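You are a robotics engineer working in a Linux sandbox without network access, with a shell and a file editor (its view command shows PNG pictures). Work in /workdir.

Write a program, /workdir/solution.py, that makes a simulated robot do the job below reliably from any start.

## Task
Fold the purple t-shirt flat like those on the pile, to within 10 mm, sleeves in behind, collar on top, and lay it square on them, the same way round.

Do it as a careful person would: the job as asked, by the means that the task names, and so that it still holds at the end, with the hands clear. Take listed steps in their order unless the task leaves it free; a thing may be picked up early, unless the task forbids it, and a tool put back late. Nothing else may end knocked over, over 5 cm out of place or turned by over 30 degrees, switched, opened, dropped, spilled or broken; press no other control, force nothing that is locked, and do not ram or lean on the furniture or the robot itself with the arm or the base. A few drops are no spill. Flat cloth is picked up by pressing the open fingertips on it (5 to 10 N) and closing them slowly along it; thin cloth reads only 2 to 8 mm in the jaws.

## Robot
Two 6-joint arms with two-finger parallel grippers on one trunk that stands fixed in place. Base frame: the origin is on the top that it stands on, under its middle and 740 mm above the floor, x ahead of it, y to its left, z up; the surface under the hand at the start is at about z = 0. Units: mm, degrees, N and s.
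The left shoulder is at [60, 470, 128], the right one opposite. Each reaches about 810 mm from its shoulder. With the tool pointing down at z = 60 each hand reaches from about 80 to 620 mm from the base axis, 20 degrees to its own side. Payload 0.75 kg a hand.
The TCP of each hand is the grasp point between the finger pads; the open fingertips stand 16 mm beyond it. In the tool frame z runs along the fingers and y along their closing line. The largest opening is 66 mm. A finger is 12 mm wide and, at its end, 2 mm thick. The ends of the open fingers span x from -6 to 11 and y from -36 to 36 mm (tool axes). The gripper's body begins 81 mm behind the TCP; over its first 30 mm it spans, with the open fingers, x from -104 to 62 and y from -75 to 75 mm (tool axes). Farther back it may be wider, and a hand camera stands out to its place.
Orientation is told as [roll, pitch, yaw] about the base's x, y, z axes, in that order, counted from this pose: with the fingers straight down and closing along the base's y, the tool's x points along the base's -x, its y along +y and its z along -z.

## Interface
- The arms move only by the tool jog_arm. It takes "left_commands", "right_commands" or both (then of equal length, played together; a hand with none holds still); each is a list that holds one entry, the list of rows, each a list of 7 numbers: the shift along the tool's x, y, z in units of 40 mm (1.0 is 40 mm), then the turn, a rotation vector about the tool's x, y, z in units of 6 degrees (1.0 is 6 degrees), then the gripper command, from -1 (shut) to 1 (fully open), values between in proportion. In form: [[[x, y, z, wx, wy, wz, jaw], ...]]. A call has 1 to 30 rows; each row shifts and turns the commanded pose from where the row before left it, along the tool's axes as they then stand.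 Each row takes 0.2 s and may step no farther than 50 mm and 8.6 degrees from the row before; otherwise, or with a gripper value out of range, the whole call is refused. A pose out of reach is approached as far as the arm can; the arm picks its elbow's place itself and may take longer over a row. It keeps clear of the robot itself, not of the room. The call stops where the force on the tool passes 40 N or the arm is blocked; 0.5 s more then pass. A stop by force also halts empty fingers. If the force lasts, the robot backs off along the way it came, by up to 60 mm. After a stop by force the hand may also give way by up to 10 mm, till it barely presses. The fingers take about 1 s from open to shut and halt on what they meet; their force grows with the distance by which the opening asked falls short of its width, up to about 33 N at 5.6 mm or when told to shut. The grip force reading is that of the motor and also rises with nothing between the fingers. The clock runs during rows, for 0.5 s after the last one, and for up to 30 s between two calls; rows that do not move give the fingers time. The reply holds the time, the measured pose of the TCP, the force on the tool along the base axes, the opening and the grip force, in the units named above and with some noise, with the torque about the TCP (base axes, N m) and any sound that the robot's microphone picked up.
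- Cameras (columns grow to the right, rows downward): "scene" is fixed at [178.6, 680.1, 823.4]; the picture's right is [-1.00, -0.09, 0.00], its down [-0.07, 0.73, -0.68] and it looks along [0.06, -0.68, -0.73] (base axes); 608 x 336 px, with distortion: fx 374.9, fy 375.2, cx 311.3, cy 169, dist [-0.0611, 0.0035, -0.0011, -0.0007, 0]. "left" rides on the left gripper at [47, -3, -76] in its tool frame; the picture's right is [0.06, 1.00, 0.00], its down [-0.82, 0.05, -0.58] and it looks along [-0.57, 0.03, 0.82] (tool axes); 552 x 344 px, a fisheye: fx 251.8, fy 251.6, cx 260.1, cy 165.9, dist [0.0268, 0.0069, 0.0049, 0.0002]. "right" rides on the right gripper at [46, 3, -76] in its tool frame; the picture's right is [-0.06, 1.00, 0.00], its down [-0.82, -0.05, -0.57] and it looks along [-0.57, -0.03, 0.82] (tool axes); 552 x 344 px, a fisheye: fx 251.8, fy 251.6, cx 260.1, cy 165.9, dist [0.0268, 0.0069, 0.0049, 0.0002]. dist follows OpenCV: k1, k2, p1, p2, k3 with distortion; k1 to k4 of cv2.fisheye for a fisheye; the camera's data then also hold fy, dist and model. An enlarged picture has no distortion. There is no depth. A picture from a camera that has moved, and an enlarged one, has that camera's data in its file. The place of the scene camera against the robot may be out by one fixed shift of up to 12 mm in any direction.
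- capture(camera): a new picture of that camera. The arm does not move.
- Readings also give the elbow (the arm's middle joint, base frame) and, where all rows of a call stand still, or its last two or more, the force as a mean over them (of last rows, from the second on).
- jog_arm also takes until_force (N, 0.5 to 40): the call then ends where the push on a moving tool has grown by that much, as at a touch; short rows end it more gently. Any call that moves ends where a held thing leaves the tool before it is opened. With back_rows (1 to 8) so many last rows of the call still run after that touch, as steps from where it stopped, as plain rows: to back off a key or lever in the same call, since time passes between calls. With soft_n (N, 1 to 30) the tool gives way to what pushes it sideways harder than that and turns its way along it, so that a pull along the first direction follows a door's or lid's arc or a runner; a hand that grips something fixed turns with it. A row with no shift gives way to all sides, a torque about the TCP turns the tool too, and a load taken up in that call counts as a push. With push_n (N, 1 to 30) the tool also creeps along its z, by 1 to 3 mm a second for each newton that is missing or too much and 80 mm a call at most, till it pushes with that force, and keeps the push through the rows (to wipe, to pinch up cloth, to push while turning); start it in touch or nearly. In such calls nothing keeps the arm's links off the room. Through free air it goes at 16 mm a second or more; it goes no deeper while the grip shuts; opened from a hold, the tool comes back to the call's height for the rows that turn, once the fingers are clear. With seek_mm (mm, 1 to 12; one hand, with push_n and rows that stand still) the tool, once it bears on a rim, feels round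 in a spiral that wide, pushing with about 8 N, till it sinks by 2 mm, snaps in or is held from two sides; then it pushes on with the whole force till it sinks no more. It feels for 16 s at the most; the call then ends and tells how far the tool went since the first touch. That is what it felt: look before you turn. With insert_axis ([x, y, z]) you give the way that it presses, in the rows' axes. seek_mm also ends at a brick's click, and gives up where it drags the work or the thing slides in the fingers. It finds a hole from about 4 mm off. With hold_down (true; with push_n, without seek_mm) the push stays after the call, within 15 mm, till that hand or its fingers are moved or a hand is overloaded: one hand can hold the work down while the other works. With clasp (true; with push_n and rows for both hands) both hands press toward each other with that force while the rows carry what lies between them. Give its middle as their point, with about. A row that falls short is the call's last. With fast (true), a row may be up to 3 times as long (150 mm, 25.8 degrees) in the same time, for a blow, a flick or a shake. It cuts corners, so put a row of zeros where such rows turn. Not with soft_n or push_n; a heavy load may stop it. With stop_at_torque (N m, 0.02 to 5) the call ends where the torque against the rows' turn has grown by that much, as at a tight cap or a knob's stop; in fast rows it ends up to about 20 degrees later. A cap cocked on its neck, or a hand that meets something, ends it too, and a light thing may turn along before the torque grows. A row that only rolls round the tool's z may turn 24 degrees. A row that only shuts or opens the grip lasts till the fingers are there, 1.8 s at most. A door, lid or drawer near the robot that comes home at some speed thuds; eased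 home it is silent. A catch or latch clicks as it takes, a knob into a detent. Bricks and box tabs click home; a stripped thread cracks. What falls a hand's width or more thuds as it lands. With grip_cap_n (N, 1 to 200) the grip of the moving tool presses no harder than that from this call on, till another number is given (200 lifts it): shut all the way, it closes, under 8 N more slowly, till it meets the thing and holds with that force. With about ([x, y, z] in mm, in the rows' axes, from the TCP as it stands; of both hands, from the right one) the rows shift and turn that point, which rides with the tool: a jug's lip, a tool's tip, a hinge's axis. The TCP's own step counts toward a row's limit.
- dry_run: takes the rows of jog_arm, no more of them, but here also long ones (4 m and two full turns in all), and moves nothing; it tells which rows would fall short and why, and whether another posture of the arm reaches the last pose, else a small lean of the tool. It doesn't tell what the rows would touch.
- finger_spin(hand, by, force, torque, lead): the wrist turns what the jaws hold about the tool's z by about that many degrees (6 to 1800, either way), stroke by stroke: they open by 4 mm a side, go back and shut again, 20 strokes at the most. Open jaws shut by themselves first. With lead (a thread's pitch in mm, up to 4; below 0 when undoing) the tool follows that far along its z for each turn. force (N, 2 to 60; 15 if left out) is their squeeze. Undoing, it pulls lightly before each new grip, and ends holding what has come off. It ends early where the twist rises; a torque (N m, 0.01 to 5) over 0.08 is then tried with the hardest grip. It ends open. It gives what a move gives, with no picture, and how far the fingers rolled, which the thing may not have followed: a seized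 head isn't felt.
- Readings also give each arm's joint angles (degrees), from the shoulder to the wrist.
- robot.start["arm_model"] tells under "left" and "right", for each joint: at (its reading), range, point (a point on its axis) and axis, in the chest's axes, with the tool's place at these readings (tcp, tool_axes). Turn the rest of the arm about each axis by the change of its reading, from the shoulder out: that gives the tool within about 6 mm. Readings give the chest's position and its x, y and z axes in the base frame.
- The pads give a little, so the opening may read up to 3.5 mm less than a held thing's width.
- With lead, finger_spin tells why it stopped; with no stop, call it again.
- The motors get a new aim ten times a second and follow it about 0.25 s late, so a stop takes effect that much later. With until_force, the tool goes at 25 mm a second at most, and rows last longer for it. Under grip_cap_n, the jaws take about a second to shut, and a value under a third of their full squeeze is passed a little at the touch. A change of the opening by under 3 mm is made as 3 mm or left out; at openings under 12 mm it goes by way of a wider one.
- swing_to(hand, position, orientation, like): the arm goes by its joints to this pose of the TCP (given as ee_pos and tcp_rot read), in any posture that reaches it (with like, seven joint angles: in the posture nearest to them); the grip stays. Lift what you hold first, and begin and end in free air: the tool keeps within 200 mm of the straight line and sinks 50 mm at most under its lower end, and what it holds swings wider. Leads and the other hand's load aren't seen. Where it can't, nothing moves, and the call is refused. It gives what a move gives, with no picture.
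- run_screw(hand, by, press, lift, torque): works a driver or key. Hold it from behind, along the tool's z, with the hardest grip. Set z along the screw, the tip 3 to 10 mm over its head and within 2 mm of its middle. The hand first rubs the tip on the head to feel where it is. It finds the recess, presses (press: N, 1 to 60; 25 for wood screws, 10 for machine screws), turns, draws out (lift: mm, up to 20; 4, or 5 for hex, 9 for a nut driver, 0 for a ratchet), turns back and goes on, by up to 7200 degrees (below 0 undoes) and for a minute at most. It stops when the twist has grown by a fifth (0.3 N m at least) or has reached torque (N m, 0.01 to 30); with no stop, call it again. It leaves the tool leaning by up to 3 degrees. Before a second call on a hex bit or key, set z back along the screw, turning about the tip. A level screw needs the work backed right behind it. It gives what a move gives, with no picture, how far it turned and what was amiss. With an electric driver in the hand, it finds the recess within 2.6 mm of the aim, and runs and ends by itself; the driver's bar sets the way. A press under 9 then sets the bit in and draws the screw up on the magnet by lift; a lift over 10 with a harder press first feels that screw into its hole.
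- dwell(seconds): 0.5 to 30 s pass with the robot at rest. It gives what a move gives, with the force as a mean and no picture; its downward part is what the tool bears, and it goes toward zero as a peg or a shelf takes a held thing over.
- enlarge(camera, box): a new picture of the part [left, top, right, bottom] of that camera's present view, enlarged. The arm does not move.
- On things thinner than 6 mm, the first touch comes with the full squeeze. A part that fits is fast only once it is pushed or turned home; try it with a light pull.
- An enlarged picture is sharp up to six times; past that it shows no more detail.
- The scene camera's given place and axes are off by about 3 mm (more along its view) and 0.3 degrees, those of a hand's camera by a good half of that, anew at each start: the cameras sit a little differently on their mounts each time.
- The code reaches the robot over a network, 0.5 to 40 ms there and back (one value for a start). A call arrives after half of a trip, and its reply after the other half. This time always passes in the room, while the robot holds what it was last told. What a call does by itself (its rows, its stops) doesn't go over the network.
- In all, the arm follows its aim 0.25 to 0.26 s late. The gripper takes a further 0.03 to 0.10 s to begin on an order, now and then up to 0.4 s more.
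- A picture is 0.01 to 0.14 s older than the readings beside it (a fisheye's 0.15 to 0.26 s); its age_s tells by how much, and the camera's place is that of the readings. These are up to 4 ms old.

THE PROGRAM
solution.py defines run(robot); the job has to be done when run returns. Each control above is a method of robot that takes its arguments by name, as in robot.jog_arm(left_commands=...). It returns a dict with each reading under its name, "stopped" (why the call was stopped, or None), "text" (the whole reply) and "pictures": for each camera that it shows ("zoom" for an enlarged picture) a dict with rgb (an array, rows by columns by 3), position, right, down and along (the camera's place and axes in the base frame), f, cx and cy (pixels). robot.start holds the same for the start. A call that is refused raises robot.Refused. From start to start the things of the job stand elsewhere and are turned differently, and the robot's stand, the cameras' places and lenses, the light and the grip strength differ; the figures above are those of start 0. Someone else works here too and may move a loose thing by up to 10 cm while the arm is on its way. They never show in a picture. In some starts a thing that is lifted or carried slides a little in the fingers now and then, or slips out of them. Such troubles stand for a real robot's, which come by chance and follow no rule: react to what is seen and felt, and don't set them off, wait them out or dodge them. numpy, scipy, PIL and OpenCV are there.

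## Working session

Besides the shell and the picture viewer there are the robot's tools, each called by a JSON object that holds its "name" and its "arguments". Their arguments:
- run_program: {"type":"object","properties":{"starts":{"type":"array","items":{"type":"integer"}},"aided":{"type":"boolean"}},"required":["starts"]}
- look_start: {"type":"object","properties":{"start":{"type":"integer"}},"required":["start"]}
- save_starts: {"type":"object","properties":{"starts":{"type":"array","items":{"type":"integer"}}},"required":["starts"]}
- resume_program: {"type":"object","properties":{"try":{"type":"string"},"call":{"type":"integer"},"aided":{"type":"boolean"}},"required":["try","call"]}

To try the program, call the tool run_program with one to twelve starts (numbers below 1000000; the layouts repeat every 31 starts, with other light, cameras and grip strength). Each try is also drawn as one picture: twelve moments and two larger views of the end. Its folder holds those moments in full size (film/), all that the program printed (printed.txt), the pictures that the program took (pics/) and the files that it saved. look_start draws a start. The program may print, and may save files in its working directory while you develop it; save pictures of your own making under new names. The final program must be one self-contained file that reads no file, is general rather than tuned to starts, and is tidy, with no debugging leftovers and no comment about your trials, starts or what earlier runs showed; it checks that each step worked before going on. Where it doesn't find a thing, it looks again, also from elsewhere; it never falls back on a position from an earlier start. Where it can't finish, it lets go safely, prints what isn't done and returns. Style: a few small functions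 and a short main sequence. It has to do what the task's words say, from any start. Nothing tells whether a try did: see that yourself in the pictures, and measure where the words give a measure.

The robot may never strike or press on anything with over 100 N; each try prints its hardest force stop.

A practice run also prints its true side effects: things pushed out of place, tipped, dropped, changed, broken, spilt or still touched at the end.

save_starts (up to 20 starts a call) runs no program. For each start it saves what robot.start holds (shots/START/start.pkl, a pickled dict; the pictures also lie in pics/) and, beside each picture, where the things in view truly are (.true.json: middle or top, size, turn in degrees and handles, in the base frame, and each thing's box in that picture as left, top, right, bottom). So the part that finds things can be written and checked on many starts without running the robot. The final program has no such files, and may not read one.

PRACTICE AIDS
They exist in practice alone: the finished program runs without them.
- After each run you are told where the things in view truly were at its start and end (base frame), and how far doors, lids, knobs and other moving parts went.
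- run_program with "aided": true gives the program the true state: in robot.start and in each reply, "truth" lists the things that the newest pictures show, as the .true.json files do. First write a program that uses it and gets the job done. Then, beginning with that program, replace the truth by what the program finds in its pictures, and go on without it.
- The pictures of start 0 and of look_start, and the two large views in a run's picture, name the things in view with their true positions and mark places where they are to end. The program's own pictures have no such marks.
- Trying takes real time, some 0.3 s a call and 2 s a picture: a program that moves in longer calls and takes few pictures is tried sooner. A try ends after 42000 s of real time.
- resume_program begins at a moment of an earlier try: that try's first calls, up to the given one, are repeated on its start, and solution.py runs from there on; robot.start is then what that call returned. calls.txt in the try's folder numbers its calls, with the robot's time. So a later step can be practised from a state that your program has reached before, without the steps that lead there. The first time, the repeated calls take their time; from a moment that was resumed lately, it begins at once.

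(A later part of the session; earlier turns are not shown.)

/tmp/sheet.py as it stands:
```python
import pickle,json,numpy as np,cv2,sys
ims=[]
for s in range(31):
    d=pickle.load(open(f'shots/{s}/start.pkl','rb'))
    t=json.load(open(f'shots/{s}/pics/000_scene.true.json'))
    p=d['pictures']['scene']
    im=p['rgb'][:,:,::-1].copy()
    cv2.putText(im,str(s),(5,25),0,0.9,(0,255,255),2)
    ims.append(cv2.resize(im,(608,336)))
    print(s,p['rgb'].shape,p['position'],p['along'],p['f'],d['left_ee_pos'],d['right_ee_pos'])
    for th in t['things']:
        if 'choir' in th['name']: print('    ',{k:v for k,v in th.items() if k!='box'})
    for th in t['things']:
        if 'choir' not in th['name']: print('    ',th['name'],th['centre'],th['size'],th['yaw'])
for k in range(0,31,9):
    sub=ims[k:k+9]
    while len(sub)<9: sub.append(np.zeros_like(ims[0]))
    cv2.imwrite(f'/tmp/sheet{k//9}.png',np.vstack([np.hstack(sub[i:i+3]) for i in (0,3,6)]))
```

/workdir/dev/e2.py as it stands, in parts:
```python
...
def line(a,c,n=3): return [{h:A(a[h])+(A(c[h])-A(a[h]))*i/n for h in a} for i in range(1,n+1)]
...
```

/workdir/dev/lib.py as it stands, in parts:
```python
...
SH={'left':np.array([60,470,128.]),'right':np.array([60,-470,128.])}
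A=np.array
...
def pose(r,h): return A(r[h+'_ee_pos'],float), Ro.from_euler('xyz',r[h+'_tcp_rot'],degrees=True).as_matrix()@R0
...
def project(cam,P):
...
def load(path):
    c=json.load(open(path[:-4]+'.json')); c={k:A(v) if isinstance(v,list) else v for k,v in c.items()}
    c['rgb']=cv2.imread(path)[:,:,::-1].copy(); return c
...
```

```bash
cd /workdir/dev; cat > calib1.py <<'E'
from lib import *
import pickle
from scipy.optimize import least_squares
np.set_printoptions(precision=2,suppress=True,linewidth=170)
D=pickle.load(open('/tmp/cal.pkl','rb'))
def chain(h,q):
    """axes and points; q reading order (7)"""
    q=np.delete(A(q,float),2); sg=-1 if h=='left' else 1
    Rz=Ro.from_euler('z',sg*q[0],degrees=True).as_matrix(); y=Rz[:,1]
    R2=Rz@Ro.from_euler('y',q[1],degrees=True).as_matrix(); e=SH[h]+R2@[60,0,300]
    R3=R2@Ro.from_euler('y',q[2]-90,degrees=True).as_matrix(); w=e+R3@[300,0,0]
    R4=R3@Ro.from_euler('x',sg*q[3],degrees=True).as_matrix(); R5=R4@Ro.from_euler('y',q[4],degrees=True).as_matrix()
    return A([[0,0,sg],y,y,sg*R3[:,0],R4[:,1],sg*R5[:,0]]),A([SH[h],SH[h],e,w,w,w]),w+200*R5[:,0]
for s,d in D.items():
    N=len(d['cams']); C=A([c['position'] for c in d['cams']]); ch=[chain('right',r['right_joint angles']) for r in d['rs']]
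    TP=A([r['right_ee_pos'] for r in d['rs']]); TR=A([pose(r,'right')[1] for r in d['rs']])
    ob=[o for o in d['obs'] if (o[0]+o[1])%2==0 or o[0]-o[1]==1]
    I=np.concatenate([[o[0]]*8 for o in ob]); J=np.concatenate([[o[1]]*8 for o in ob]); Ra=np.vstack([o[2][:8] for o in ob]); Rb=np.vstack([o[3][:8] for o in ob])
    def res(W,T):
        Q=Ro.from_rotvec(W,degrees=True).as_matrix(); P=C+T
        def hit(I,r):
            r=np.einsum('nij,nj->ni',Q[I],r); return (P[I]+r*((32-P[I,2])/r[:,2])[:,None])[:,:2]
        return (hit(I,Ra)-hit(J,Rb)).ravel()
    AX=A([c[0] for c in ch]); PT=A([c[1] for c in ch])
    def twist(dq,at): return np.einsum('nk,nki->ni',dq,AX),np.einsum('nk,nki->ni',np.radians(dq),np.cross(AX,at[:,None]-PT))
    up=A([0,0,1.]); mid=PT[:,3]*0.5+TP*0.5+TR[:,:,0]*-15
    tau=np.einsum('nki,nki->nk',AX,np.cross(mid[:,None]-PT,-up))/300
    Qj=A([np.delete(r['right_joint angles'],2) for r in d['rs']]); dirn=np.sign(np.diff(Qj,axis=0,prepend=Qj[:1]))
    def mk(x,kind):
        dq=np.tile(x[:6],(N,1))
        if 'g' in kind: dq=dq+tau*x[12:18]
        if 'b' in kind: dq=dq+dirn*x[18:24]
        if 's' in kind: dq=dq+np.tanh(tau*30)*x[24:30]
        if 'l' in kind: dq=dq+np.radians(Qj-Qj.mean(0))*x[30:36]
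        W,T=twist(dq,C)
        if 'm' in kind: W=W+TR@x[6:9]; T=T+TR@x[9:12]
        return W,T
    print('start',s,'fk err',abs(A([c[2] for c in ch])-TP).max().round(1),'raw rms',res(np.zeros((N,3)),np.zeros((N,3))).std().round(2))
    for kind in ('','m','mg','mgb','mgs','mgl','mgbsl'):
        f=least_squares(lambda x:np.r_[res(*mk(x,kind)),x*0.5],np.zeros(36))
        x=f.x; print(f'  {kind:6s} rms {res(*mk(x,kind)).std():.2f} dq',x[:6],*(['mount',x[6:12]] if kind in('m','mgbsl') else []),*(['\n       g',x[12:18],'b',x[18:24],'s',x[24:30],'l',x[30:]] if kind=='mgbsl' else []))
    W,T=mk(x,kind); Tt=T+np.cross(np.radians(W),TP-C); print('   tcp err mean',Tt.mean(0),'sd',Tt.std(0),'rot',np.linalg.norm(W,axis=1).mean().round(1))
E
time python calib1.py
```

```text
start 2 fk err 0.8 raw rms 12.94
         rms 0.90 dq [-2.99 -0.34  0.37  4.05 -0.67 -3.48]
  m      rms 0.78 dq [-1.88 -0.04  0.17  4.01 -0.43 -3.45] mount [-0.22 -0.08  0.19 -0.75 -0.79  1.63]
  mg     rms 0.77 dq [ 0.47  0.06  0.3   4.02 -0.33 -2.84]
  mgb    rms 0.69 dq [-0.86 -0.46  0.73  3.98 -0.63 -2.02]
  mgs    rms 0.76 dq [ 3.33  0.12 -0.12  4.01 -0.15 -3.5 ]
  mgl    rms 0.74 dq [ 2.17 -1.13  1.49  4.03 -0.3  -0.69]
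  mgbsl  rms 0.64 dq [ 0.49 -0.44  0.69  3.99 -0.6  -1.65] mount [-0.27  0.09 -1.45 -1.23 -2.2   0.44] 
       g [-0.    0.65 -0.75 -1.94 -0.86  0.6 ] b [ 0.   -0.02 -0.03 -0.07  0.01 -0.02] s [-0.   -0.44  0.69 -0.08  0.   -0.03] l [-0.13 -1.05 -0.53 -0.51 -0.51  0.05]
   tcp err mean [-0.73 15.37 -3.26] sd [3.98 2.12 3.2 ] rot 5.2
start 4 fk err 0.9 raw rms 10.86
         rms 1.52 dq [ 1.25 -1.12  0.8  -4.68  0.48 -0.06]
  m      rms 0.78 dq [-0.03 -0.04 -0.03 -4.77  1.2  -5.23] mount [-0.15 -0.32  4.18  0.35  0.69 -1.8 ]
  mg     rms 0.77 dq [ 0.85 -0.5   0.12 -4.76  1.09 -4.08]
  mgb    rms 0.73 dq [ 0.63 -0.51  0.24 -4.77  1.11 -3.65]
  mgs    rms 0.76 dq [ 1.5  -0.31  0.18 -4.76  1.07 -4.42]
  mgl    rms 0.72 dq [-2.89 -0.02  0.11 -4.71  1.56 -3.54]
  mgbsl  rms 0.70 dq [-1.89 -0.05  0.32 -4.71  1.41 -3.44] mount [-0.07 -0.24  2.31  0.49 -0.53 -1.26] 
       g [ 0.   -0.15 -0.41 -2.09  0.17  1.5 ] b [-0.    0.01  0.01 -0.02  0.02 -0.02] s [ 0.   -0.05  0.32  0.   -0.03  0.1 ] l [ 0.09  0.49  0.1  -0.83 -0.11 -0.01]
   tcp err mean [ -1.29 -31.31   2.48] sd [3.65 2.34 3.18] rot 5.1
start 8 fk err 1.0 raw rms 2.94
         rms 1.46 dq [-2.   -1.77  1.68  0.37 -1.44 -1.71]
  m      rms 0.66 dq [ 5.12 -0.44  0.67  0.43 -0.47  1.94] mount [-0.18 -0.33 -2.95 -0.73 -2.44 -0.51]
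  mg     rms 0.64 dq [ 1.34  0.25  1.21  0.41 -0.55  1.09]
  mgb    rms 0.61 dq [ 0.76  0.13  1.29  0.43 -0.58  0.75]
  mgs    rms 0.62 dq [ 2.44  0.25  0.31  0.42 -0.49  1.7 ]
  mgl    rms 0.60 dq [ 1.21 -0.21  1.24  0.42 -1.06  1.76]
  mgbsl  rms 0.56 dq [ 1.31  0.01  0.28  0.44 -0.88  1.88] mount [-0.15 -0.4  -2.82 -0.8  -2.18 -0.36] 
       g [ 0.   -0.16  0.41  0.44 -0.2  -0.18] b [ 0.   -0.01 -0.02 -0.03 -0.03  0.01] s [ 0.    0.01  0.28 -0.06 -0.   -0.18] l [-0.45 -0.5  -0.5  -0.05 -0.01 -0.  ]
   tcp err mean [-0.84 11.2  -2.75] sd [1.5  1.69 0.74] rot 2.4
start 19 fk err 1.0 raw rms 13.71
         rms 1.04 dq [-2.59  0.21 -0.33 -3.05  2.34  3.09]
  m      rms 0.62 dq [-1.86 -0.11 -0.01 -3.05  2.05  4.7 ] mount [ 0.08 -0.04 -2.21  2.44 -2.09 -3.94]
  mg     rms 0.61 dq [ 0.37 -0.34 -0.22 -3.08  2.05  3.99]
  mgb    rms 0.60 dq [ 0.24 -0.4  -0.19 -3.08  2.04  4.52]
  mgs    rms 0.60 dq [ 0.2  -0.24  0.04 -3.08  2.09  4.49]
  mgl    rms 0.60 dq [ 0.36  0.94 -0.7  -3.07  1.88  3.13]
  mgbsl  rms 0.57 dq [-0.26  0.21  0.07 -3.05  1.86  4.02] mount [ 0.08  0.01 -1.51  1.72 -1.61 -3.17] 
       g [-0.   -0.35  0.22 -0.55  0.47  0.15] b [-0.   -0.01  0.    0.01 -0.   -0.04] s [-0.    0.21  0.07  0.01 -0.11  0.02] l [-0.42 -0.04 -0.63 -0.44 -0.41  0.02]
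   tcp err mean [ -6.49 -12.65   0.67] sd [3.06 2.31 3.11] rot 4.5
real	0m9.209s
user	0m17.679s
sys	0m0.283s
```

```bash
cd /workdir/dev; cat > /tmp/m.py <<'E'
import sys; sys.path.insert(0,'/workdir/dev')
from lib import *
import pickle
ims=[]
gx,gz=np.meshgrid(np.arange(-500,400,3.),np.arange(1000,-20,-3.))
for s in (26,4,22,1):
    cam=pickle.load(open(f'../shots/{s}/start.pkl','rb'))['pictures']['scene']
    u=project(cam,np.c_[gx.ravel(),gx.ravel()*0,gz.ravel()]).astype(np.float32).reshape(*gx.shape,2)
    im=cv2.remap(cam['rgb'],u[...,0],u[...,1],1)[:,:,::-1].copy()
    for x in range(-400,400,100): cv2.line(im,((x+500)//3,0),((x+500)//3,340),(0,255,0) if x==0 else (90,160,90),1)
    for z in range(0,1000,100): cv2.line(im,(0,(1000-z)//3),(300,(1000-z)//3),(90,160,90),1)
    ims.append(im)
top=np.hstack(ims); ims=[]
gx,gy=np.meshgrid(np.arange(800,-600,-4.),np.arange(800,-800,-4.),indexing='ij')
for s in (5,22,29,11,14,4):
    cam=pickle.load(open(f'../shots/{s}/start.pkl','rb'))['pictures']['scene']
    P=np.c_[gx.ravel(),gy.ravel(),gx.ravel()*0]
    u=project(cam,P); c=(P-cam['position']); u[(c@cam['along'])/np.linalg.norm(c,axis=1)<0.6]=-9
    u=u.astype(np.float32).reshape(*gx.shape,2)
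    im=cv2.remap(cam['rgb'],u[...,0],u[...,1],1)[:,:,::-1].copy()
    for x in range(-600,800,200): cv2.line(im,(0,(800-x)//4),(400,(800-x)//4),(0,255,0) if x==0 else (90,160,90),1); cv2.line(im,((800-x)//4,0),((800-x)//4,350),(0,255,0) if x==0 else (90,160,90),1)
    ims.append(im)
cv2.imwrite('/tmp/a.png',np.vstack([top,np.hstack(ims[:3]),np.hstack(ims[3:])]))
E
python /tmp/m.py
```

```text
(no output)
```

View /tmp/a.png

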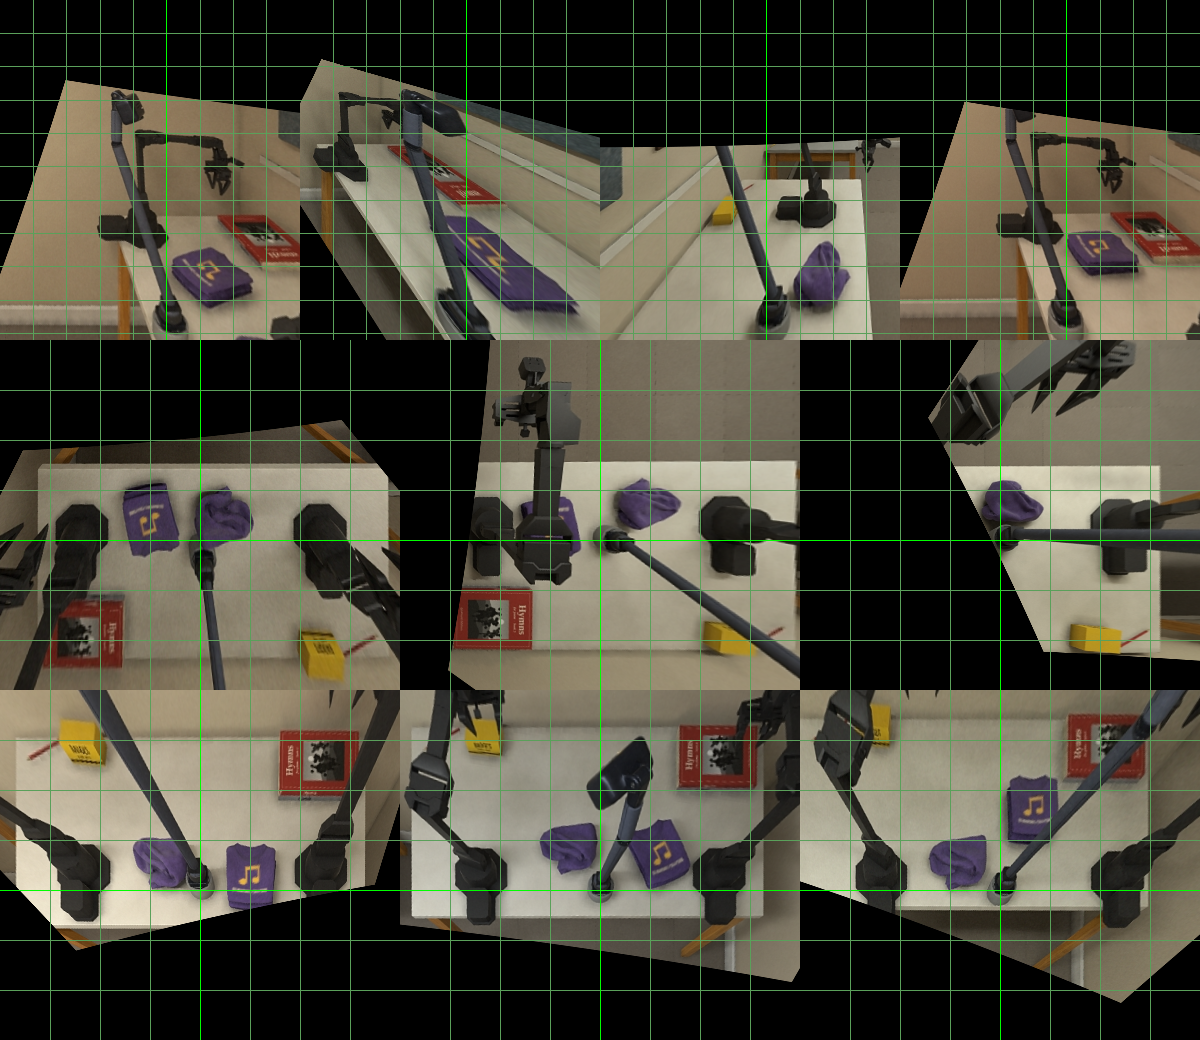

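```bash
cd /workdir; ls; ls dev runs; cat dev/lib.py
```

```text
dev
pics
runs
shots
solution.py
start0
dev:
__pycache__
calib0.py
calib1.py
e1.py
e2.py
lib.py
maps.py
mock.py
sheet.py

runs:
002_start1
004_start2
005_start10
005_start14
005_start2
005_start4
006_start12
006_start14
006_start16
006_start18
006_start19
006_start2
006_start21
006_start25
006_start4
006_start6
006_start7
006_start8
import time, os, sys, json, numpy as np, cv2
from scipy.spatial.transform import Rotation as Ro
R0=np.diag([-1.,1,-1])
SH={'left':np.array([60,470,128.]),'right':np.array([60,-470,128.])}
A=np.array
def ori(yaw,tilt=0,roll=0):
    return Ro.from_euler('ZY',[yaw,-tilt],degrees=True).as_matrix()@R0@Ro.from_euler('z',roll,degrees=True).as_matrix()
def az(h,p): return float(np.degrees(np.arctan2(p[1]-SH[h][1],p[0]-SH[h][0])))
def pose(r,h): return A(r[h+'_ee_pos'],float), Ro.from_euler('xyz',r[h+'_tcp_rot'],degrees=True).as_matrix()@R0
def ik(h,p,R):
    w=A(p,float)-200*R[:,2]-SH[h]
    a=np.arctan2(w[1],w[0]); rr=np.hypot(w[0],w[1]); d=np.linalg.norm(w)
    L1,L2=305.94,300.
    if d>L1+L2-.5: return None
    el=np.arctan2(w[2],rr)
    up=el+np.arccos((L1*L1+d*d-L2*L2)/(2*L1*d))
    fo=el-np.arccos((L2*L2+d*d-L1*L1)/(2*L2*d))
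    j2=90-np.degrees(up)-11.31; j3=-np.degrees(fo)+90-j2
    F=ori(np.degrees(a),90+np.degrees(fo))
    M=F.T@R
    j5=np.degrees(np.arccos(np.clip(M[2,2],-1,1))); j4=np.degrees(np.arctan2(M[1,2],M[0,2]))
    if abs(j4)>110: j5=-j5; j4=j4-180*np.sign(j4)
    N=(Ro.from_euler('ZY',[j4,j5],degrees=True).as_matrix()).T@M
    j6=np.degrees(np.arctan2(N[1,0],N[0,0]))
    return A([np.degrees(a),j2,j3,j4,j5,j6])
def ok(h,p,R,m=3):
    j=ik(h,p,R)
    return j is not None and -104+m<j[1]<70-m and 2+m+12<j[2]<178-m and -105+m<j[4]<126-m and abs(j[5])<170
class Bot:
    def __init__(s,robot,cmd=None):
        s.robot=robot; s.r=robot.start; s.t0=time.time(); s.n=0
        s.cmd={h:[*pose(s.r,h),1.0 if s.r[h+'_finger_gap']>30 else -1.0] for h in SH}
        s.truth=s.r.get('truth')
    def call(s,name,tag='',**k):
        t=time.time(); r=getattr(s.robot,name)(**k); s.n+=1
        if r.get('truth'): s.truth=r['truth']
        if 'left_ee_pos' in r:
            dt=r['time']-s.r['time']; s.r=r
            msg=f"#{s.n} {name} {tag} t={r['time']:.1f} dt={dt:.1f} real={time.time()-t:.0f} stop={r['stopped']}"
            for h in SH:
                if h+'_commands' in k or k.get('hand')==h:
                    msg+=f"\n    {h[0]} p={r[h+'_ee_pos']} e={np.round(pose(r,h)[0]-s.cmd[h][0],1).tolist()} rot={r[h+'_tcp_rot']} F={r[h+'_wrist_force']} gap={r[h+'_finger_gap']} j={np.round(r[h+'_joint angles']).astype(int).tolist()}"
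            extra=[l for l in r['text'].split('\n') if not l.startswith(('left_','right_','time','chest','left joints','right joints'))]
            if extra: msg+='\n    '+' | '.join(extra)
            sh=s.shirt()
            if sh: msg+=f"\n    own={A(sh['own_corners']).astype(int).tolist()} neck={sh['neck']} open={sh['lies_open']} top={sh['top_z']}"
            print(msg,flush=True)
        return r
    def shirt(s):
        for t in s.truth or []:
            if 'choir' in t['name']: return t
    def cap(s,c):
        p=s.call('capture',camera=c)['pictures'][c]; print(f'#{s.n} capture {c}',flush=True); return p
    def zoom(s,c,box):
        p=s.call('enlarge',camera=c,box=[int(b) for b in box])['pictures']['zoom']; print(f'#{s.n} zoom {c}',flush=True); return p
    def go(s,*legs,tag='',step=48,turn=8.4,**opt):
        """each leg: dict(left=(p,R,jaw), right=..., n=rows); None keeps"""
        hands=[h for h in SH if any(h in l for l in legs)]
        rows={h:[] for h in hands}; ends=[]
        cur={h:list(s.cmd[h]) for h in hands}
        for l in legs:
            tgt={h:[c if v is None else (A(v,float) if i<2 else v) for i,(c,v) in enumerate(zip(cur[h],l.get(h,(None,)*3)))] for h in hands}
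            rv={h:Ro.from_matrix(cur[h][1].T@tgt[h][1]).as_rotvec() for h in hands}
            n=l.get('n',1)
            for h in hands: n=max(n,int(np.ceil(np.linalg.norm(tgt[h][0]-cur[h][0])/l.get('step',step))),int(np.ceil(np.degrees(np.linalg.norm(rv[h]))/turn)))
            for h in hands:
                if h in l and not ok(h,tgt[h][0],tgt[h][1],0): print('  !! reach',h,tgt[h][0].round(),ik(h,*tgt[h][:2]))
            for i in range(n):
                e={}
                for h in hands:
                    Ri=cur[h][1]@Ro.from_rotvec(rv[h]*i/n).as_matrix()
                    d=(tgt[h][0]-cur[h][0])/n
                    jaw=cur[h][2]+(tgt[h][2]-cur[h][2])*(i+1)/n if l.get('ramp') else tgt[h][2]
                    rows[h].append([float(x) for x in [*(Ri.T@d/40),*(np.degrees(rv[h])/n/6),jaw]])
                    e[h]=[cur[h][0]+d*(i+1),cur[h][1]@Ro.from_rotvec(rv[h]*(i+1)/n).as_matrix(),jaw]
                ends.append(e)
            cur=tgt
        for i in range(0,len(ends),30):
            s.cmd.update(ends[min(i+29,len(ends)-1)])
            r=s.call('jog_arm',tag,**{h+'_commands':[rows[h][i:i+30]] for h in hands},**opt)
            if r['stopped'] or 'push_n' in opt:
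                for h in hands: s.cmd[h][:2]=pose(r,h)
            if r['stopped']: break
        return r
def project(cam,P):
    P=np.atleast_2d(P).astype(float)-cam['position']
    c=P@A([cam['right'],cam['down'],cam['along']]).T
    m=cam.get('model'); f=cam['f']; fy=cam.get('fy',f)
    if m=='fisheye':
        r=np.hypot(c[:,0],c[:,1])+1e-9; th=np.arctan2(r,c[:,2]); k=cam['dist']
        s=th*(1+k[0]*th**2+k[1]*th**4+k[2]*th**6+k[3]*th**8)/r; x,y=c[:,0]*s,c[:,1]*s
    else:
        x,y=c[:,0]/c[:,2],c[:,1]/c[:,2]
        if m:
            k=cam['dist']; r2=x*x+y*y; g=1+k[0]*r2+k[1]*r2*r2+k[4]*r2**3
            x,y=x*g+2*k[2]*x*y+k[3]*(r2+2*x*x),y*g+k[2]*(r2+2*y*y)+2*k[3]*x*y
    return np.c_[f*x+cam['cx'],fy*y+cam['cy']]
def rays(cam,uv):
    uv=np.atleast_2d(uv).astype(float); f=cam['f']; fy=cam.get('fy',f); m=cam.get('model')
    K=A([[f,0,cam['cx']],[0,fy,cam['cy']],[0,0,1]])
    if m=='fisheye': n=cv2.fisheye.undistortPoints(uv[:,None],K,A(cam['dist']))[:,0]
    else: n=cv2.undistortPoints(uv[:,None],K,A(cam['dist']) if m else None)[:,0]
    d=np.c_[n,np.ones(len(n))]@A([cam['right'],cam['down'],cam['along']])
    return d/np.linalg.norm(d,axis=1)[:,None]
def on_plane(cam,uv,z=0):
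    d=rays(cam,uv); o=A(cam['position']); return o+d*((z-o[2])/d[:,2])[:,None]
def load(path):
    c=json.load(open(path[:-4]+'.json')); c={k:A(v) if isinstance(v,list) else v for k,v in c.items()}
    c['rgb']=cv2.imread(path)[:,:,::-1].copy(); return c
def zoom_on(b,cam,P,half):
    u=project(cam,P)[0]; d=np.linalg.norm(A(P)-cam['position']); h=half*cam['f']/d; w=h*1.3
    return b.zoom('scene',[max(0,u[0]-w),max(0,u[1]-h),min(608,u[0]+w),min(336,u[1]+h)])

def logto():
    sys.stdout=open('log.txt','w',buffering=1)
def start_no(): return int(os.getcwd().split('start')[-1].split('_')[0])
def unit(v): v=A(v,float); return v/np.linalg.norm(v)
def ang(v): return float(np.degrees(np.arctan2(v[1],v[0])))
def dirv(a): return A([np.cos(np.radians(a)),np.sin(np.radians(a))])
def wrap(a,m=360): return (a+m/2)%m-m/2
def tcp(tip,R): return A(tip,float)-16*R[:,2]
def lean(h,tip,yaw,least=0):
    a=az(h,tip)
    for t in range(least,130,3):
        R=ori(a,t,wrap(a-yaw))
        if ok(h,tcp(tip,R),R,6): return tcp(tip,R),R
    print('  !! no lean',h,tip); R=ori(a,np.degrees(np.arctan2(np.hypot(*(A(tip)-SH[h])[:2]),128-tip[2])),wrap(a-yaw)); return tcp(tip,R),R
def pinch_pose(h,xy,along):
    """fingers close across the direction 'along' (deg)"""
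    a=az(h,xy); y0=a+wrap(along-a,180); best=None
    for dv in range(-60,61,10):
        for t in range(0,46,5):
            R=ori(y0+dv,t)
            if all(ok(h,tcp([*xy,z],R),R,6) for z in (0,110)):
                c=abs(dv)+t*0.8
                if best is None or c<best[0]: best=(c,R,y0+dv,t)
                break
    return best[1:] if best else (ori(a,45),a,45)
RES=2.; X0,X1,Y0,Y1=-100,760,-460,680
GX,GY=np.meshgrid(np.arange(X1,X0,-RES),np.arange(Y1,Y0,-RES),indexing='ij')
def classes(rgb):
    f=cv2.GaussianBlur(rgb.astype(np.float32),(0,0),0.8); s=f.sum(2)+20
    pur=np.minimum((f[...,2]-f[...,1])/s/0.04,(f[...,0]-f[...,1])/s/0.025)
    return pur,s
def rect(cam,img,z=3):
    u=project(cam,np.c_[GX.ravel(),GY.ravel(),np.full(GX.size,z)]).astype(np.float32).reshape(*GX.shape,2)
    return cv2.remap(img,u[...,0],u[...,1],cv2.INTER_LINEAR)
def px(p): p=np.atleast_2d(p); return np.c_[(Y1-p[:,1])/RES,(X1-p[:,0])/RES]
```

```bash
cd /workdir; cat dev/e2.py; cat dev/mock.py; cat dev/calib1.py; cat dev/sheet.py dev/maps.py
```

```text
from lib import *
from scipy import ndimage as ni
PARK={'left':[260,640,260],'right':[280,-520,260]}
def park(b,hs=SH,**k):
    b.go({h:(b.cmd[h][0]-b.cmd[h][1][:,2]*max(0,120-b.cmd[h][0][2]),None,1) for h in hs},{h:(*lean(h,PARK[h],az(h,PARK[h])),1) for h in hs},tag='park')
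def survey(b,pile,name):
    cam=b.cap('scene'); m=rect(cam,classes(cam['rgb'])[0])>1
    d=np.stack([GX,GY],-1)-pile['centre'][:2]; R=Ro.from_euler('z',pile['yaw'],degrees=True).as_matrix()[:2,:2]
    o=cam['position']; ex=np.zeros_like(m)
    for z in (0,30,62):
        q=(o[:2]+(np.stack([GX,GY],-1)-o[:2])*(o[2]-z)/(o[2]-3)-pile['centre'][:2])@R
        ex|=(abs(q[...,0])<108)&(abs(q[...,1])<128)
    m=ni.binary_opening(ni.binary_fill_holes(m&~ex),iterations=2); l,n=ni.label(m); sz=ni.sum(m,l,range(1,n+1))
    m=np.isin(l,1+np.nonzero(sz>300)[0]); P=np.c_[GX[m],GY[m]]
    z=zoom_on(b,cam,[*(P.min(0)+P.max(0))/2,0],max(150,np.ptp(P,axis=0).max()*0.55))
    im=rect(z,z['rgb'])[:,:,::-1].copy()
    for k,c in enumerate(b.shirt()['own_corners']+[b.shirt()['neck']]): cv2.circle(im,tuple(px(A(c))[0].astype(int)),3,[(0,0,255),(0,128,255),(255,255,0),(0,255,0),(255,255,255)][k],-1)
    b.im=im; b.name=name; cv2.imwrite(f'map_{name}.png',im)
    return P
def tip(P,d,inset=22):
    s=P@d; e=P[s.argmax()]; near=P[np.linalg.norm(P-e,axis=1)<45]; inn=unit(near.mean(0)-e)
    return e+inn*inset,ang(inn)
def pinch(b,T,v):
    Q={h:pinch_pose(h,*T[h]) for h in T}; op=[1,0.5,1,0.5][v%4]
    for h in T:
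        cv2.drawMarker(b.im,tuple(px(T[h][0])[0].astype(int)),(0,255,255),0,10); print('pinch',h,T[h],Q[h][1:])
    cv2.imwrite(f'map_{b.name}.png',b.im)
    at=lambda z,j:{h:(tcp([*T[h][0],z],Q[h][0]),Q[h][0],j) for h in T}
    b.go(at(110,op),at(45,op),tag='above')
    for h in T: b.cap(h)
    if v%4<2:
        b.go(at(4,op),tag='down')
        b.go(dict(at(4,op),n=3),dict(at(4,-1),n=6,ramp=1),dict(at(4,-1),n=2),tag='push',push_n=6)
    else:
        b.go(dict(at(-6,op),step=30),tag='down')
        b.go(dict(at(-6,-1),n=6,ramp=1),tag='shut')
    for h in T: b.cap(h)
    return {h:Q[h][1] for h in T}
def carry(b,Y,pts,tag,**k):
    b.go(*[dict({h:(*lean(h,p[h],Y[h]),None) for h in Y},**k) for p in pts],tag=tag)
def line(a,c,n=3): return [{h:A(a[h])+(A(c[h])-A(a[h]))*i/n for h in a} for i in range(1,n+1)]
def release(b,hs):
    b.go(dict({h:(None,None,0.3) for h in hs},n=1),tag='open'); park(b)
def calib(b,book):
    rng=np.random.default_rng(start_no()); c=A(book['centre']); n=0
    while n<36:
        R=ori(rng.uniform(-60,70),rng.uniform(-15,45),rng.uniform(-120,120)); dist=rng.uniform(230,420)
        look=R@unit([-0.3,0,0.95]); camp=c+[*rng.uniform(-40,40,2),0]-look*dist; p=camp-R@[46,3,-76]
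        j=ik('right',p,R)
        if look[2]>-0.75 or p[2]<130 or p[0]>540 or p[1]<-560 or p[0]<230 or not ok('right',p,R,8) or abs(j[3])>60 or j[4]<20 or abs(j[5])>130: continue
        if Ro.from_matrix(b.cmd['right'][1].T@R).magnitude()>1.6: continue
        b.go(dict(right=(p,R,1)),dict(right=(None,None,1),n=2)); cam=b.cap('right'); n+=1
        json.dump({k:v for k,v in b.r.items() if k.startswith('right_')},open(f'cal_{n:02d}.json','w'))
        import pickle; pickle.dump(cam,open(f'cal_{n:02d}.pkl','wb'))
    b.go(dict(right=([350,-470,250],ori(0),1)))
def run(robot):
    logto(); b=Bot(robot); s=start_no(); v=[2,4,6,7,8,12,14,16,19,21,25,18].index(s); print(time.ctime(),'variant',v)
    T0=json.load(open(f'/workdir/shots/{s}/pics/000_scene.true.json'))['things']
    pile=max([t for t in T0 if 'folded' in t['name']],key=lambda t:t['centre'][2]); pile['centre']=A(pile['centre'])
    if s in (2,4,8,19): calib(b,[t for t in T0 if 'book' in t['name']][0])
    park(b); P=survey(b,pile,'0')
    g=tip(P,dirv([0,45,90][v//4]),35); R,yaw,_=pinch_pose('left',g[0],g[1]+90)
    b.go(dict(left=(tcp([*g[0],110],R),R,0.6)),dict(left=(tcp([*g[0],4],R),R,0.6)),dict(left=(None,None,-1)),tag='grab')
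    y0=max(-40,pile['centre'][1]+190) if pile['centre'][0]>200 else -40
    Y={'left':yaw}; a={'left':[400,y0+30,470]}; c={'left':[390,520,25]}
    carry(b,Y,[{'left':[*g[0],200]},a],'lift'); Y={'left':0}
    carry(b,Y,line(a,c),'lay'); release(b,Y); P=survey(b,pile,'1')
    g=tip(P,dirv(-90)); Y=pinch(b,{'left':g},v); a={'left':[400,y0,600]}; c={'left':[390,y0+570,25]}
    carry(b,Y,[{'left':[*g[0],200]},a],'lift'); b.cap('scene'); Y={'left':0}
    carry(b,Y,line(a,c),'lay'); release(b,Y); P=survey(b,pile,'2')
    T={'left':tip(P,dirv(90)),'right':tip(P,dirv(-90))}; D=np.linalg.norm(T['left'][0]-T['right'][0]); print('D',D)
    for k in (3,4,5):
        Y=pinch(b,T,v); Y={h:az(h,[400,150+(250 if h=='left' else -250)]) for h in Y} if k==3 else Y
        yc=140 if k==3 else 170
        pair=lambda x,z,w:{'left':[x,yc+w/2,z],'right':[x,yc-w/2,z]}
        H=400 if k==3 else 450
        carry(b,Y,[{h:[*T[h][0],200] for h in T},pair(250,H,D-40)],'lift')
        for i in range(9):
            carry(b,Y,[pair(250,H,D+i*20)],'stretch')
            e=b.cmd['left'][0][1]-b.r['left_ee_pos'][1]-(b.cmd['right'][0][1]-b.r['right_ee_pos'][1])
            if i==0: e0=e
            if i and e-e0>8: break
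        D=D+i*20-15; print('stretched',D); b.cap('scene')
        carry(b,Y,[pair(200,H-60,D)]+line(pair(200,H-60,D),pair(540,25,D),4),'lay'); release(b,Y); P=survey(b,pile,str(k))
        oc=A(b.shirt()['own_corners'])[:,:2]; ce=A(b.shirt()['centre'])[:2]
        q=oc[2:] if (k==3 or v%2) else oc[:2]
        q=q[np.argsort(q[:,1]-0.3*q[:,0]*0)]
        T={h:(p+unit(ce-p)*22,ang(ce-p)) for h,p in zip(('right','left'),q)}
        D=330 if (k==3 or v%2) else 220
        if k==4: break
    print(time.ctime())
from lib import *
import pickle
class Mock:
    class Refused(Exception): pass
    def __init__(s,n):
        s.start=pickle.load(open(f'/workdir/shots/{n}/start.pkl','rb')); s.start['truth']=json.load(open(f'/workdir/shots/{n}/pics/000_scene.true.json'))['things']
        s.r=dict(s.start); s.P={h:list(pose(s.r,h)) for h in SH}
    def jog_arm(s,**k):
        r=dict(s.r); r['text']=''
        for h in SH:
            for row in k.get(h+'_commands',[[]])[0]:
                assert np.linalg.norm(row[:3])*40<=(150 if k.get('fast') else 50) and np.linalg.norm(row[3:6])*6<=(25.8 if k.get('fast') else 8.6) and abs(row[6])<=1,row
                p,R=s.P[h]; s.P[h]=[p+R@row[:3]*40,R@Ro.from_rotvec(A(row[3:6])*6,degrees=True).as_matrix()]
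                if not ok(h,*s.P[h],0): print('   mock: unreachable',h,s.P[h][0].round(),ik(h,*s.P[h]))
            r[h+'_ee_pos']=s.P[h][0].round(1).tolist(); r[h+'_tcp_rot']=Ro.from_matrix(s.P[h][1]@R0).as_euler('xyz',degrees=True).round(1).tolist()
        r['time']+=0.5+0.2*max(len(k.get(h+'_commands',[[]])[0]) for h in SH); s.r=r; return r
    def dwell(s,seconds): return s.r
    def capture(s,camera): return {'pictures':s.start['pictures']}
    def enlarge(s,camera,box): return {'pictures':{'zoom':s.start['pictures'][camera]}}
if __name__=='__main__':
    import importlib; n=int(sys.argv[2]); os.makedirs(f'/tmp/m_start{n}',exist_ok=True); os.chdir(f'/tmp/m_start{n}')
    importlib.import_module(sys.argv[1]).run(Mock(n))
from lib import *
import pickle
from scipy.optimize import least_squares
np.set_printoptions(precision=2,suppress=True,linewidth=170)
D=pickle.load(open('/tmp/cal.pkl','rb'))
def chain(h,q):
    """axes and points; q reading order (7)"""
    q=np.delete(A(q,float),2); sg=-1 if h=='left' else 1
    Rz=Ro.from_euler('z',sg*q[0],degrees=True).as_matrix(); y=Rz[:,1]
    R2=Rz@Ro.from_euler('y',q[1],degrees=True).as_matrix(); e=SH[h]+R2@[60,0,300]
    R3=R2@Ro.from_euler('y',q[2]-90,degrees=True).as_matrix(); w=e+R3@[300,0,0]
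    R4=R3@Ro.from_euler('x',sg*q[3],degrees=True).as_matrix(); R5=R4@Ro.from_euler('y',q[4],degrees=True).as_matrix()
    return A([[0,0,sg],y,y,sg*R3[:,0],R4[:,1],sg*R5[:,0]]),A([SH[h],SH[h],e,w,w,w]),w+200*R5[:,0]
for s,d in D.items():
    N=len(d['cams']); C=A([c['position'] for c in d['cams']]); ch=[chain('right',r['right_joint angles']) for r in d['rs']]
    TP=A([r['right_ee_pos'] for r in d['rs']]); TR=A([pose(r,'right')[1] for r in d['rs']])
    ob=[o for o in d['obs'] if (o[0]+o[1])%2==0 or o[0]-o[1]==1]
    I=np.concatenate([[o[0]]*8 for o in ob]); J=np.concatenate([[o[1]]*8 for o in ob]); Ra=np.vstack([o[2][:8] for o in ob]); Rb=np.vstack([o[3][:8] for o in ob])
    def res(W,T):
        Q=Ro.from_rotvec(W,degrees=True).as_matrix(); P=C+T
        def hit(I,r):
            r=np.einsum('nij,nj->ni',Q[I],r); return (P[I]+r*((32-P[I,2])/r[:,2])[:,None])[:,:2]
        return (hit(I,Ra)-hit(J,Rb)).ravel()
    AX=A([c[0] for c in ch]); PT=A([c[1] for c in ch])
    def twist(dq,at): return np.einsum('nk,nki->ni',dq,AX),np.einsum('nk,nki->ni',np.radians(dq),np.cross(AX,at[:,None]-PT))
    up=A([0,0,1.]); mid=PT[:,3]*0.5+TP*0.5+TR[:,:,0]*-15
    tau=np.einsum('nki,nki->nk',AX,np.cross(mid[:,None]-PT,-up))/300
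    Qj=A([np.delete(r['right_joint angles'],2) for r in d['rs']]); dirn=np.sign(np.diff(Qj,axis=0,prepend=Qj[:1]))
    def mk(x,kind):
        dq=np.tile(x[:6],(N,1))
        if 'g' in kind: dq=dq+tau*x[12:18]
        if 'b' in kind: dq=dq+dirn*x[18:24]
        if 's' in kind: dq=dq+np.tanh(tau*30)*x[24:30]
        if 'l' in kind: dq=dq+np.radians(Qj-Qj.mean(0))*x[30:36]
        W,T=twist(dq,C)
        if 'm' in kind: W=W+TR@x[6:9]; T=T+TR@x[9:12]
        return W,T
    print('start',s,'fk err',abs(A([c[2] for c in ch])-TP).max().round(1),'raw rms',res(np.zeros((N,3)),np.zeros((N,3))).std().round(2))
    for kind in ('','m','mg','mgb','mgs','mgl','mgbsl'):
        f=least_squares(lambda x:np.r_[res(*mk(x,kind)),x*0.5],np.zeros(36))
        x=f.x; print(f'  {kind:6s} rms {res(*mk(x,kind)).std():.2f} dq',x[:6],*(['mount',x[6:12]] if kind in('m','mgbsl') else []),*(['\n       g',x[12:18],'b',x[18:24],'s',x[24:30],'l',x[30:]] if kind=='mgbsl' else []))
    W,T=mk(x,kind); Tt=T+np.cross(np.radians(W),TP-C); print('   tcp err mean',Tt.mean(0),'sd',Tt.std(0),'rot',np.linalg.norm(W,axis=1).mean().round(1))
import sys,cv2,numpy as np,glob,os
# usage: sheet.py ncol width files...
nc=int(sys.argv[1]); W=int(sys.argv[2]); fs=sys.argv[3:]
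ims=[]
for f in fs:
    im=cv2.imread(f)
    if im is None: im=np.zeros((336,608,3),np.uint8)
    H=int(W*float(os.environ.get('AR',0.6))); s=min(W/im.shape[1],H/im.shape[0])
    im=cv2.resize(im,None,fx=s,fy=s,interpolation=cv2.INTER_AREA if s<1 else cv2.INTER_CUBIC)
    o=np.zeros((H,W,3),np.uint8); o[:im.shape[0],:im.shape[1]]=im[:H,:W]
    t=f.split('/'); name=(next((x for x in t if 'start' in x),'').replace('_start','/')+' '+t[-1][:-4])
    cv2.putText(o,name,(3,13),0,0.45,(0,0,0),3); cv2.putText(o,name,(3,13),0,0.45,(0,255,255),1); ims.append(o)
while len(ims)%nc: ims.append(np.zeros_like(ims[0]))
cv2.imwrite('/tmp/a.png',np.vstack([np.hstack(ims[i:i+nc]) for i in range(0,len(ims),nc)]))
import sys,cv2,numpy as np,glob
run=sys.argv[1]; names=sys.argv[2].split(','); sc=float(sys.argv[3]); rows=[]
for s in sys.argv[4:]:
    r=[]
    for n in names:
        im=cv2.imread(f'/workdir/runs/{run}_start{s}/map_{n}.png')
        im=np.zeros((430,570,3),np.uint8) if im is None else im
        im=cv2.resize(im[30:360,30:460],None,fx=sc,fy=sc,interpolation=cv2.INTER_AREA); cv2.putText(im,f'{s}:{n}',(3,13),0,0.5,(0,255,255),1); r.append(im)
    rows.append(np.hstack(r))
cv2.imwrite('/tmp/a.png',np.vstack(rows))
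```

```bash
cd /workdir/dev; python maps.py 006 0,1,2,3,4 0.72 2 4 6 7 8 12; cp /tmp/a.png /tmp/a1.png; python maps.py 006 0,1,2,3,4 0.72 14 16 19 21 25 18; cp /tmp/a.png /tmp/a2.png; cat ../shots/0/pics/000_scene.true.json | head -c 3000
```

```text
{"time_s": 0.0, "things": [{"name": "purple choir t-shirt", "centre": [145.0, 159.0, 30.0], "corners": [[143.0, 288.0, 18.0], [36.0, 163.0, 2.0], [106.0, 68.0, 35.0], [238.0, 123.0, 49.0]], "top_z": 78.0, "own_corners": [[108.0, 162.0, 2.0], [103.0, 220.0, 2.0], [94.0, 180.0, 23.0], [178.0, 168.0, 1.0]], "lies_open": 0.21, "neck": [162.0, 229.0, 3.0], "box": [311, 204, 389, 286]}, {"name": "music book", "centre": [557.0, -403.0, 24.0], "size": [228.0, 302.0, 16.0], "yaw": -1.0, "tilt": 0, "foot_top_z": [16.0, 32.0], "box": [193, 68, 276, 126]}, {"name": "music book", "centre": [558.0, -403.0, 8.0], "size": [228.0, 302.0, 16.0], "yaw": -1.0, "tilt": 0, "foot_top_z": [0.0, 16.0], "box": [194, 77, 276, 129]}, {"name": "stock box", "centre": [630.0, 500.0, 28.0], "size": [130.0, 85.0, 55.0], "yaw": -95.0, "tilt": 0, "foot_top_z": [0.0, 55.0], "box": [80, 316, 139, 344]}, {"name": "folded purple t-shirt", "centre": [180.0, -184.0, 52.0], "size": [189.0, 229.0, 21.0], "yaw": -77.0, "tilt": 0, "foot_top_z": [42.0, 62.0], "box": [303, 115, 380, 159]}, {"name": "folded purple t-shirt", "centre": [180.0, -181.0, 31.0], "size": [189.0, 229.0, 21.0], "yaw": -76.0, "tilt": 0, "foot_top_z": [18.0, 43.0], "box": [304, 134, 381, 165]}, {"name": "folded purple t-shirt", "centre": [187.0, -183.0, 10.0], "size": [189.0, 229.0, 21.0], "yaw": -78.0, "tilt": 0, "foot_top_z": [-2.0, 22.0], "box": [303, 136, 377, 168]}, {"name": "pencil", "centre": [645.0, 680.0, 3.0], "size": [170.0, 8.0, 7.0], "yaw": -60.0, "tilt": 0, "foot_top_z": [0.0, 7.0]}]}
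```

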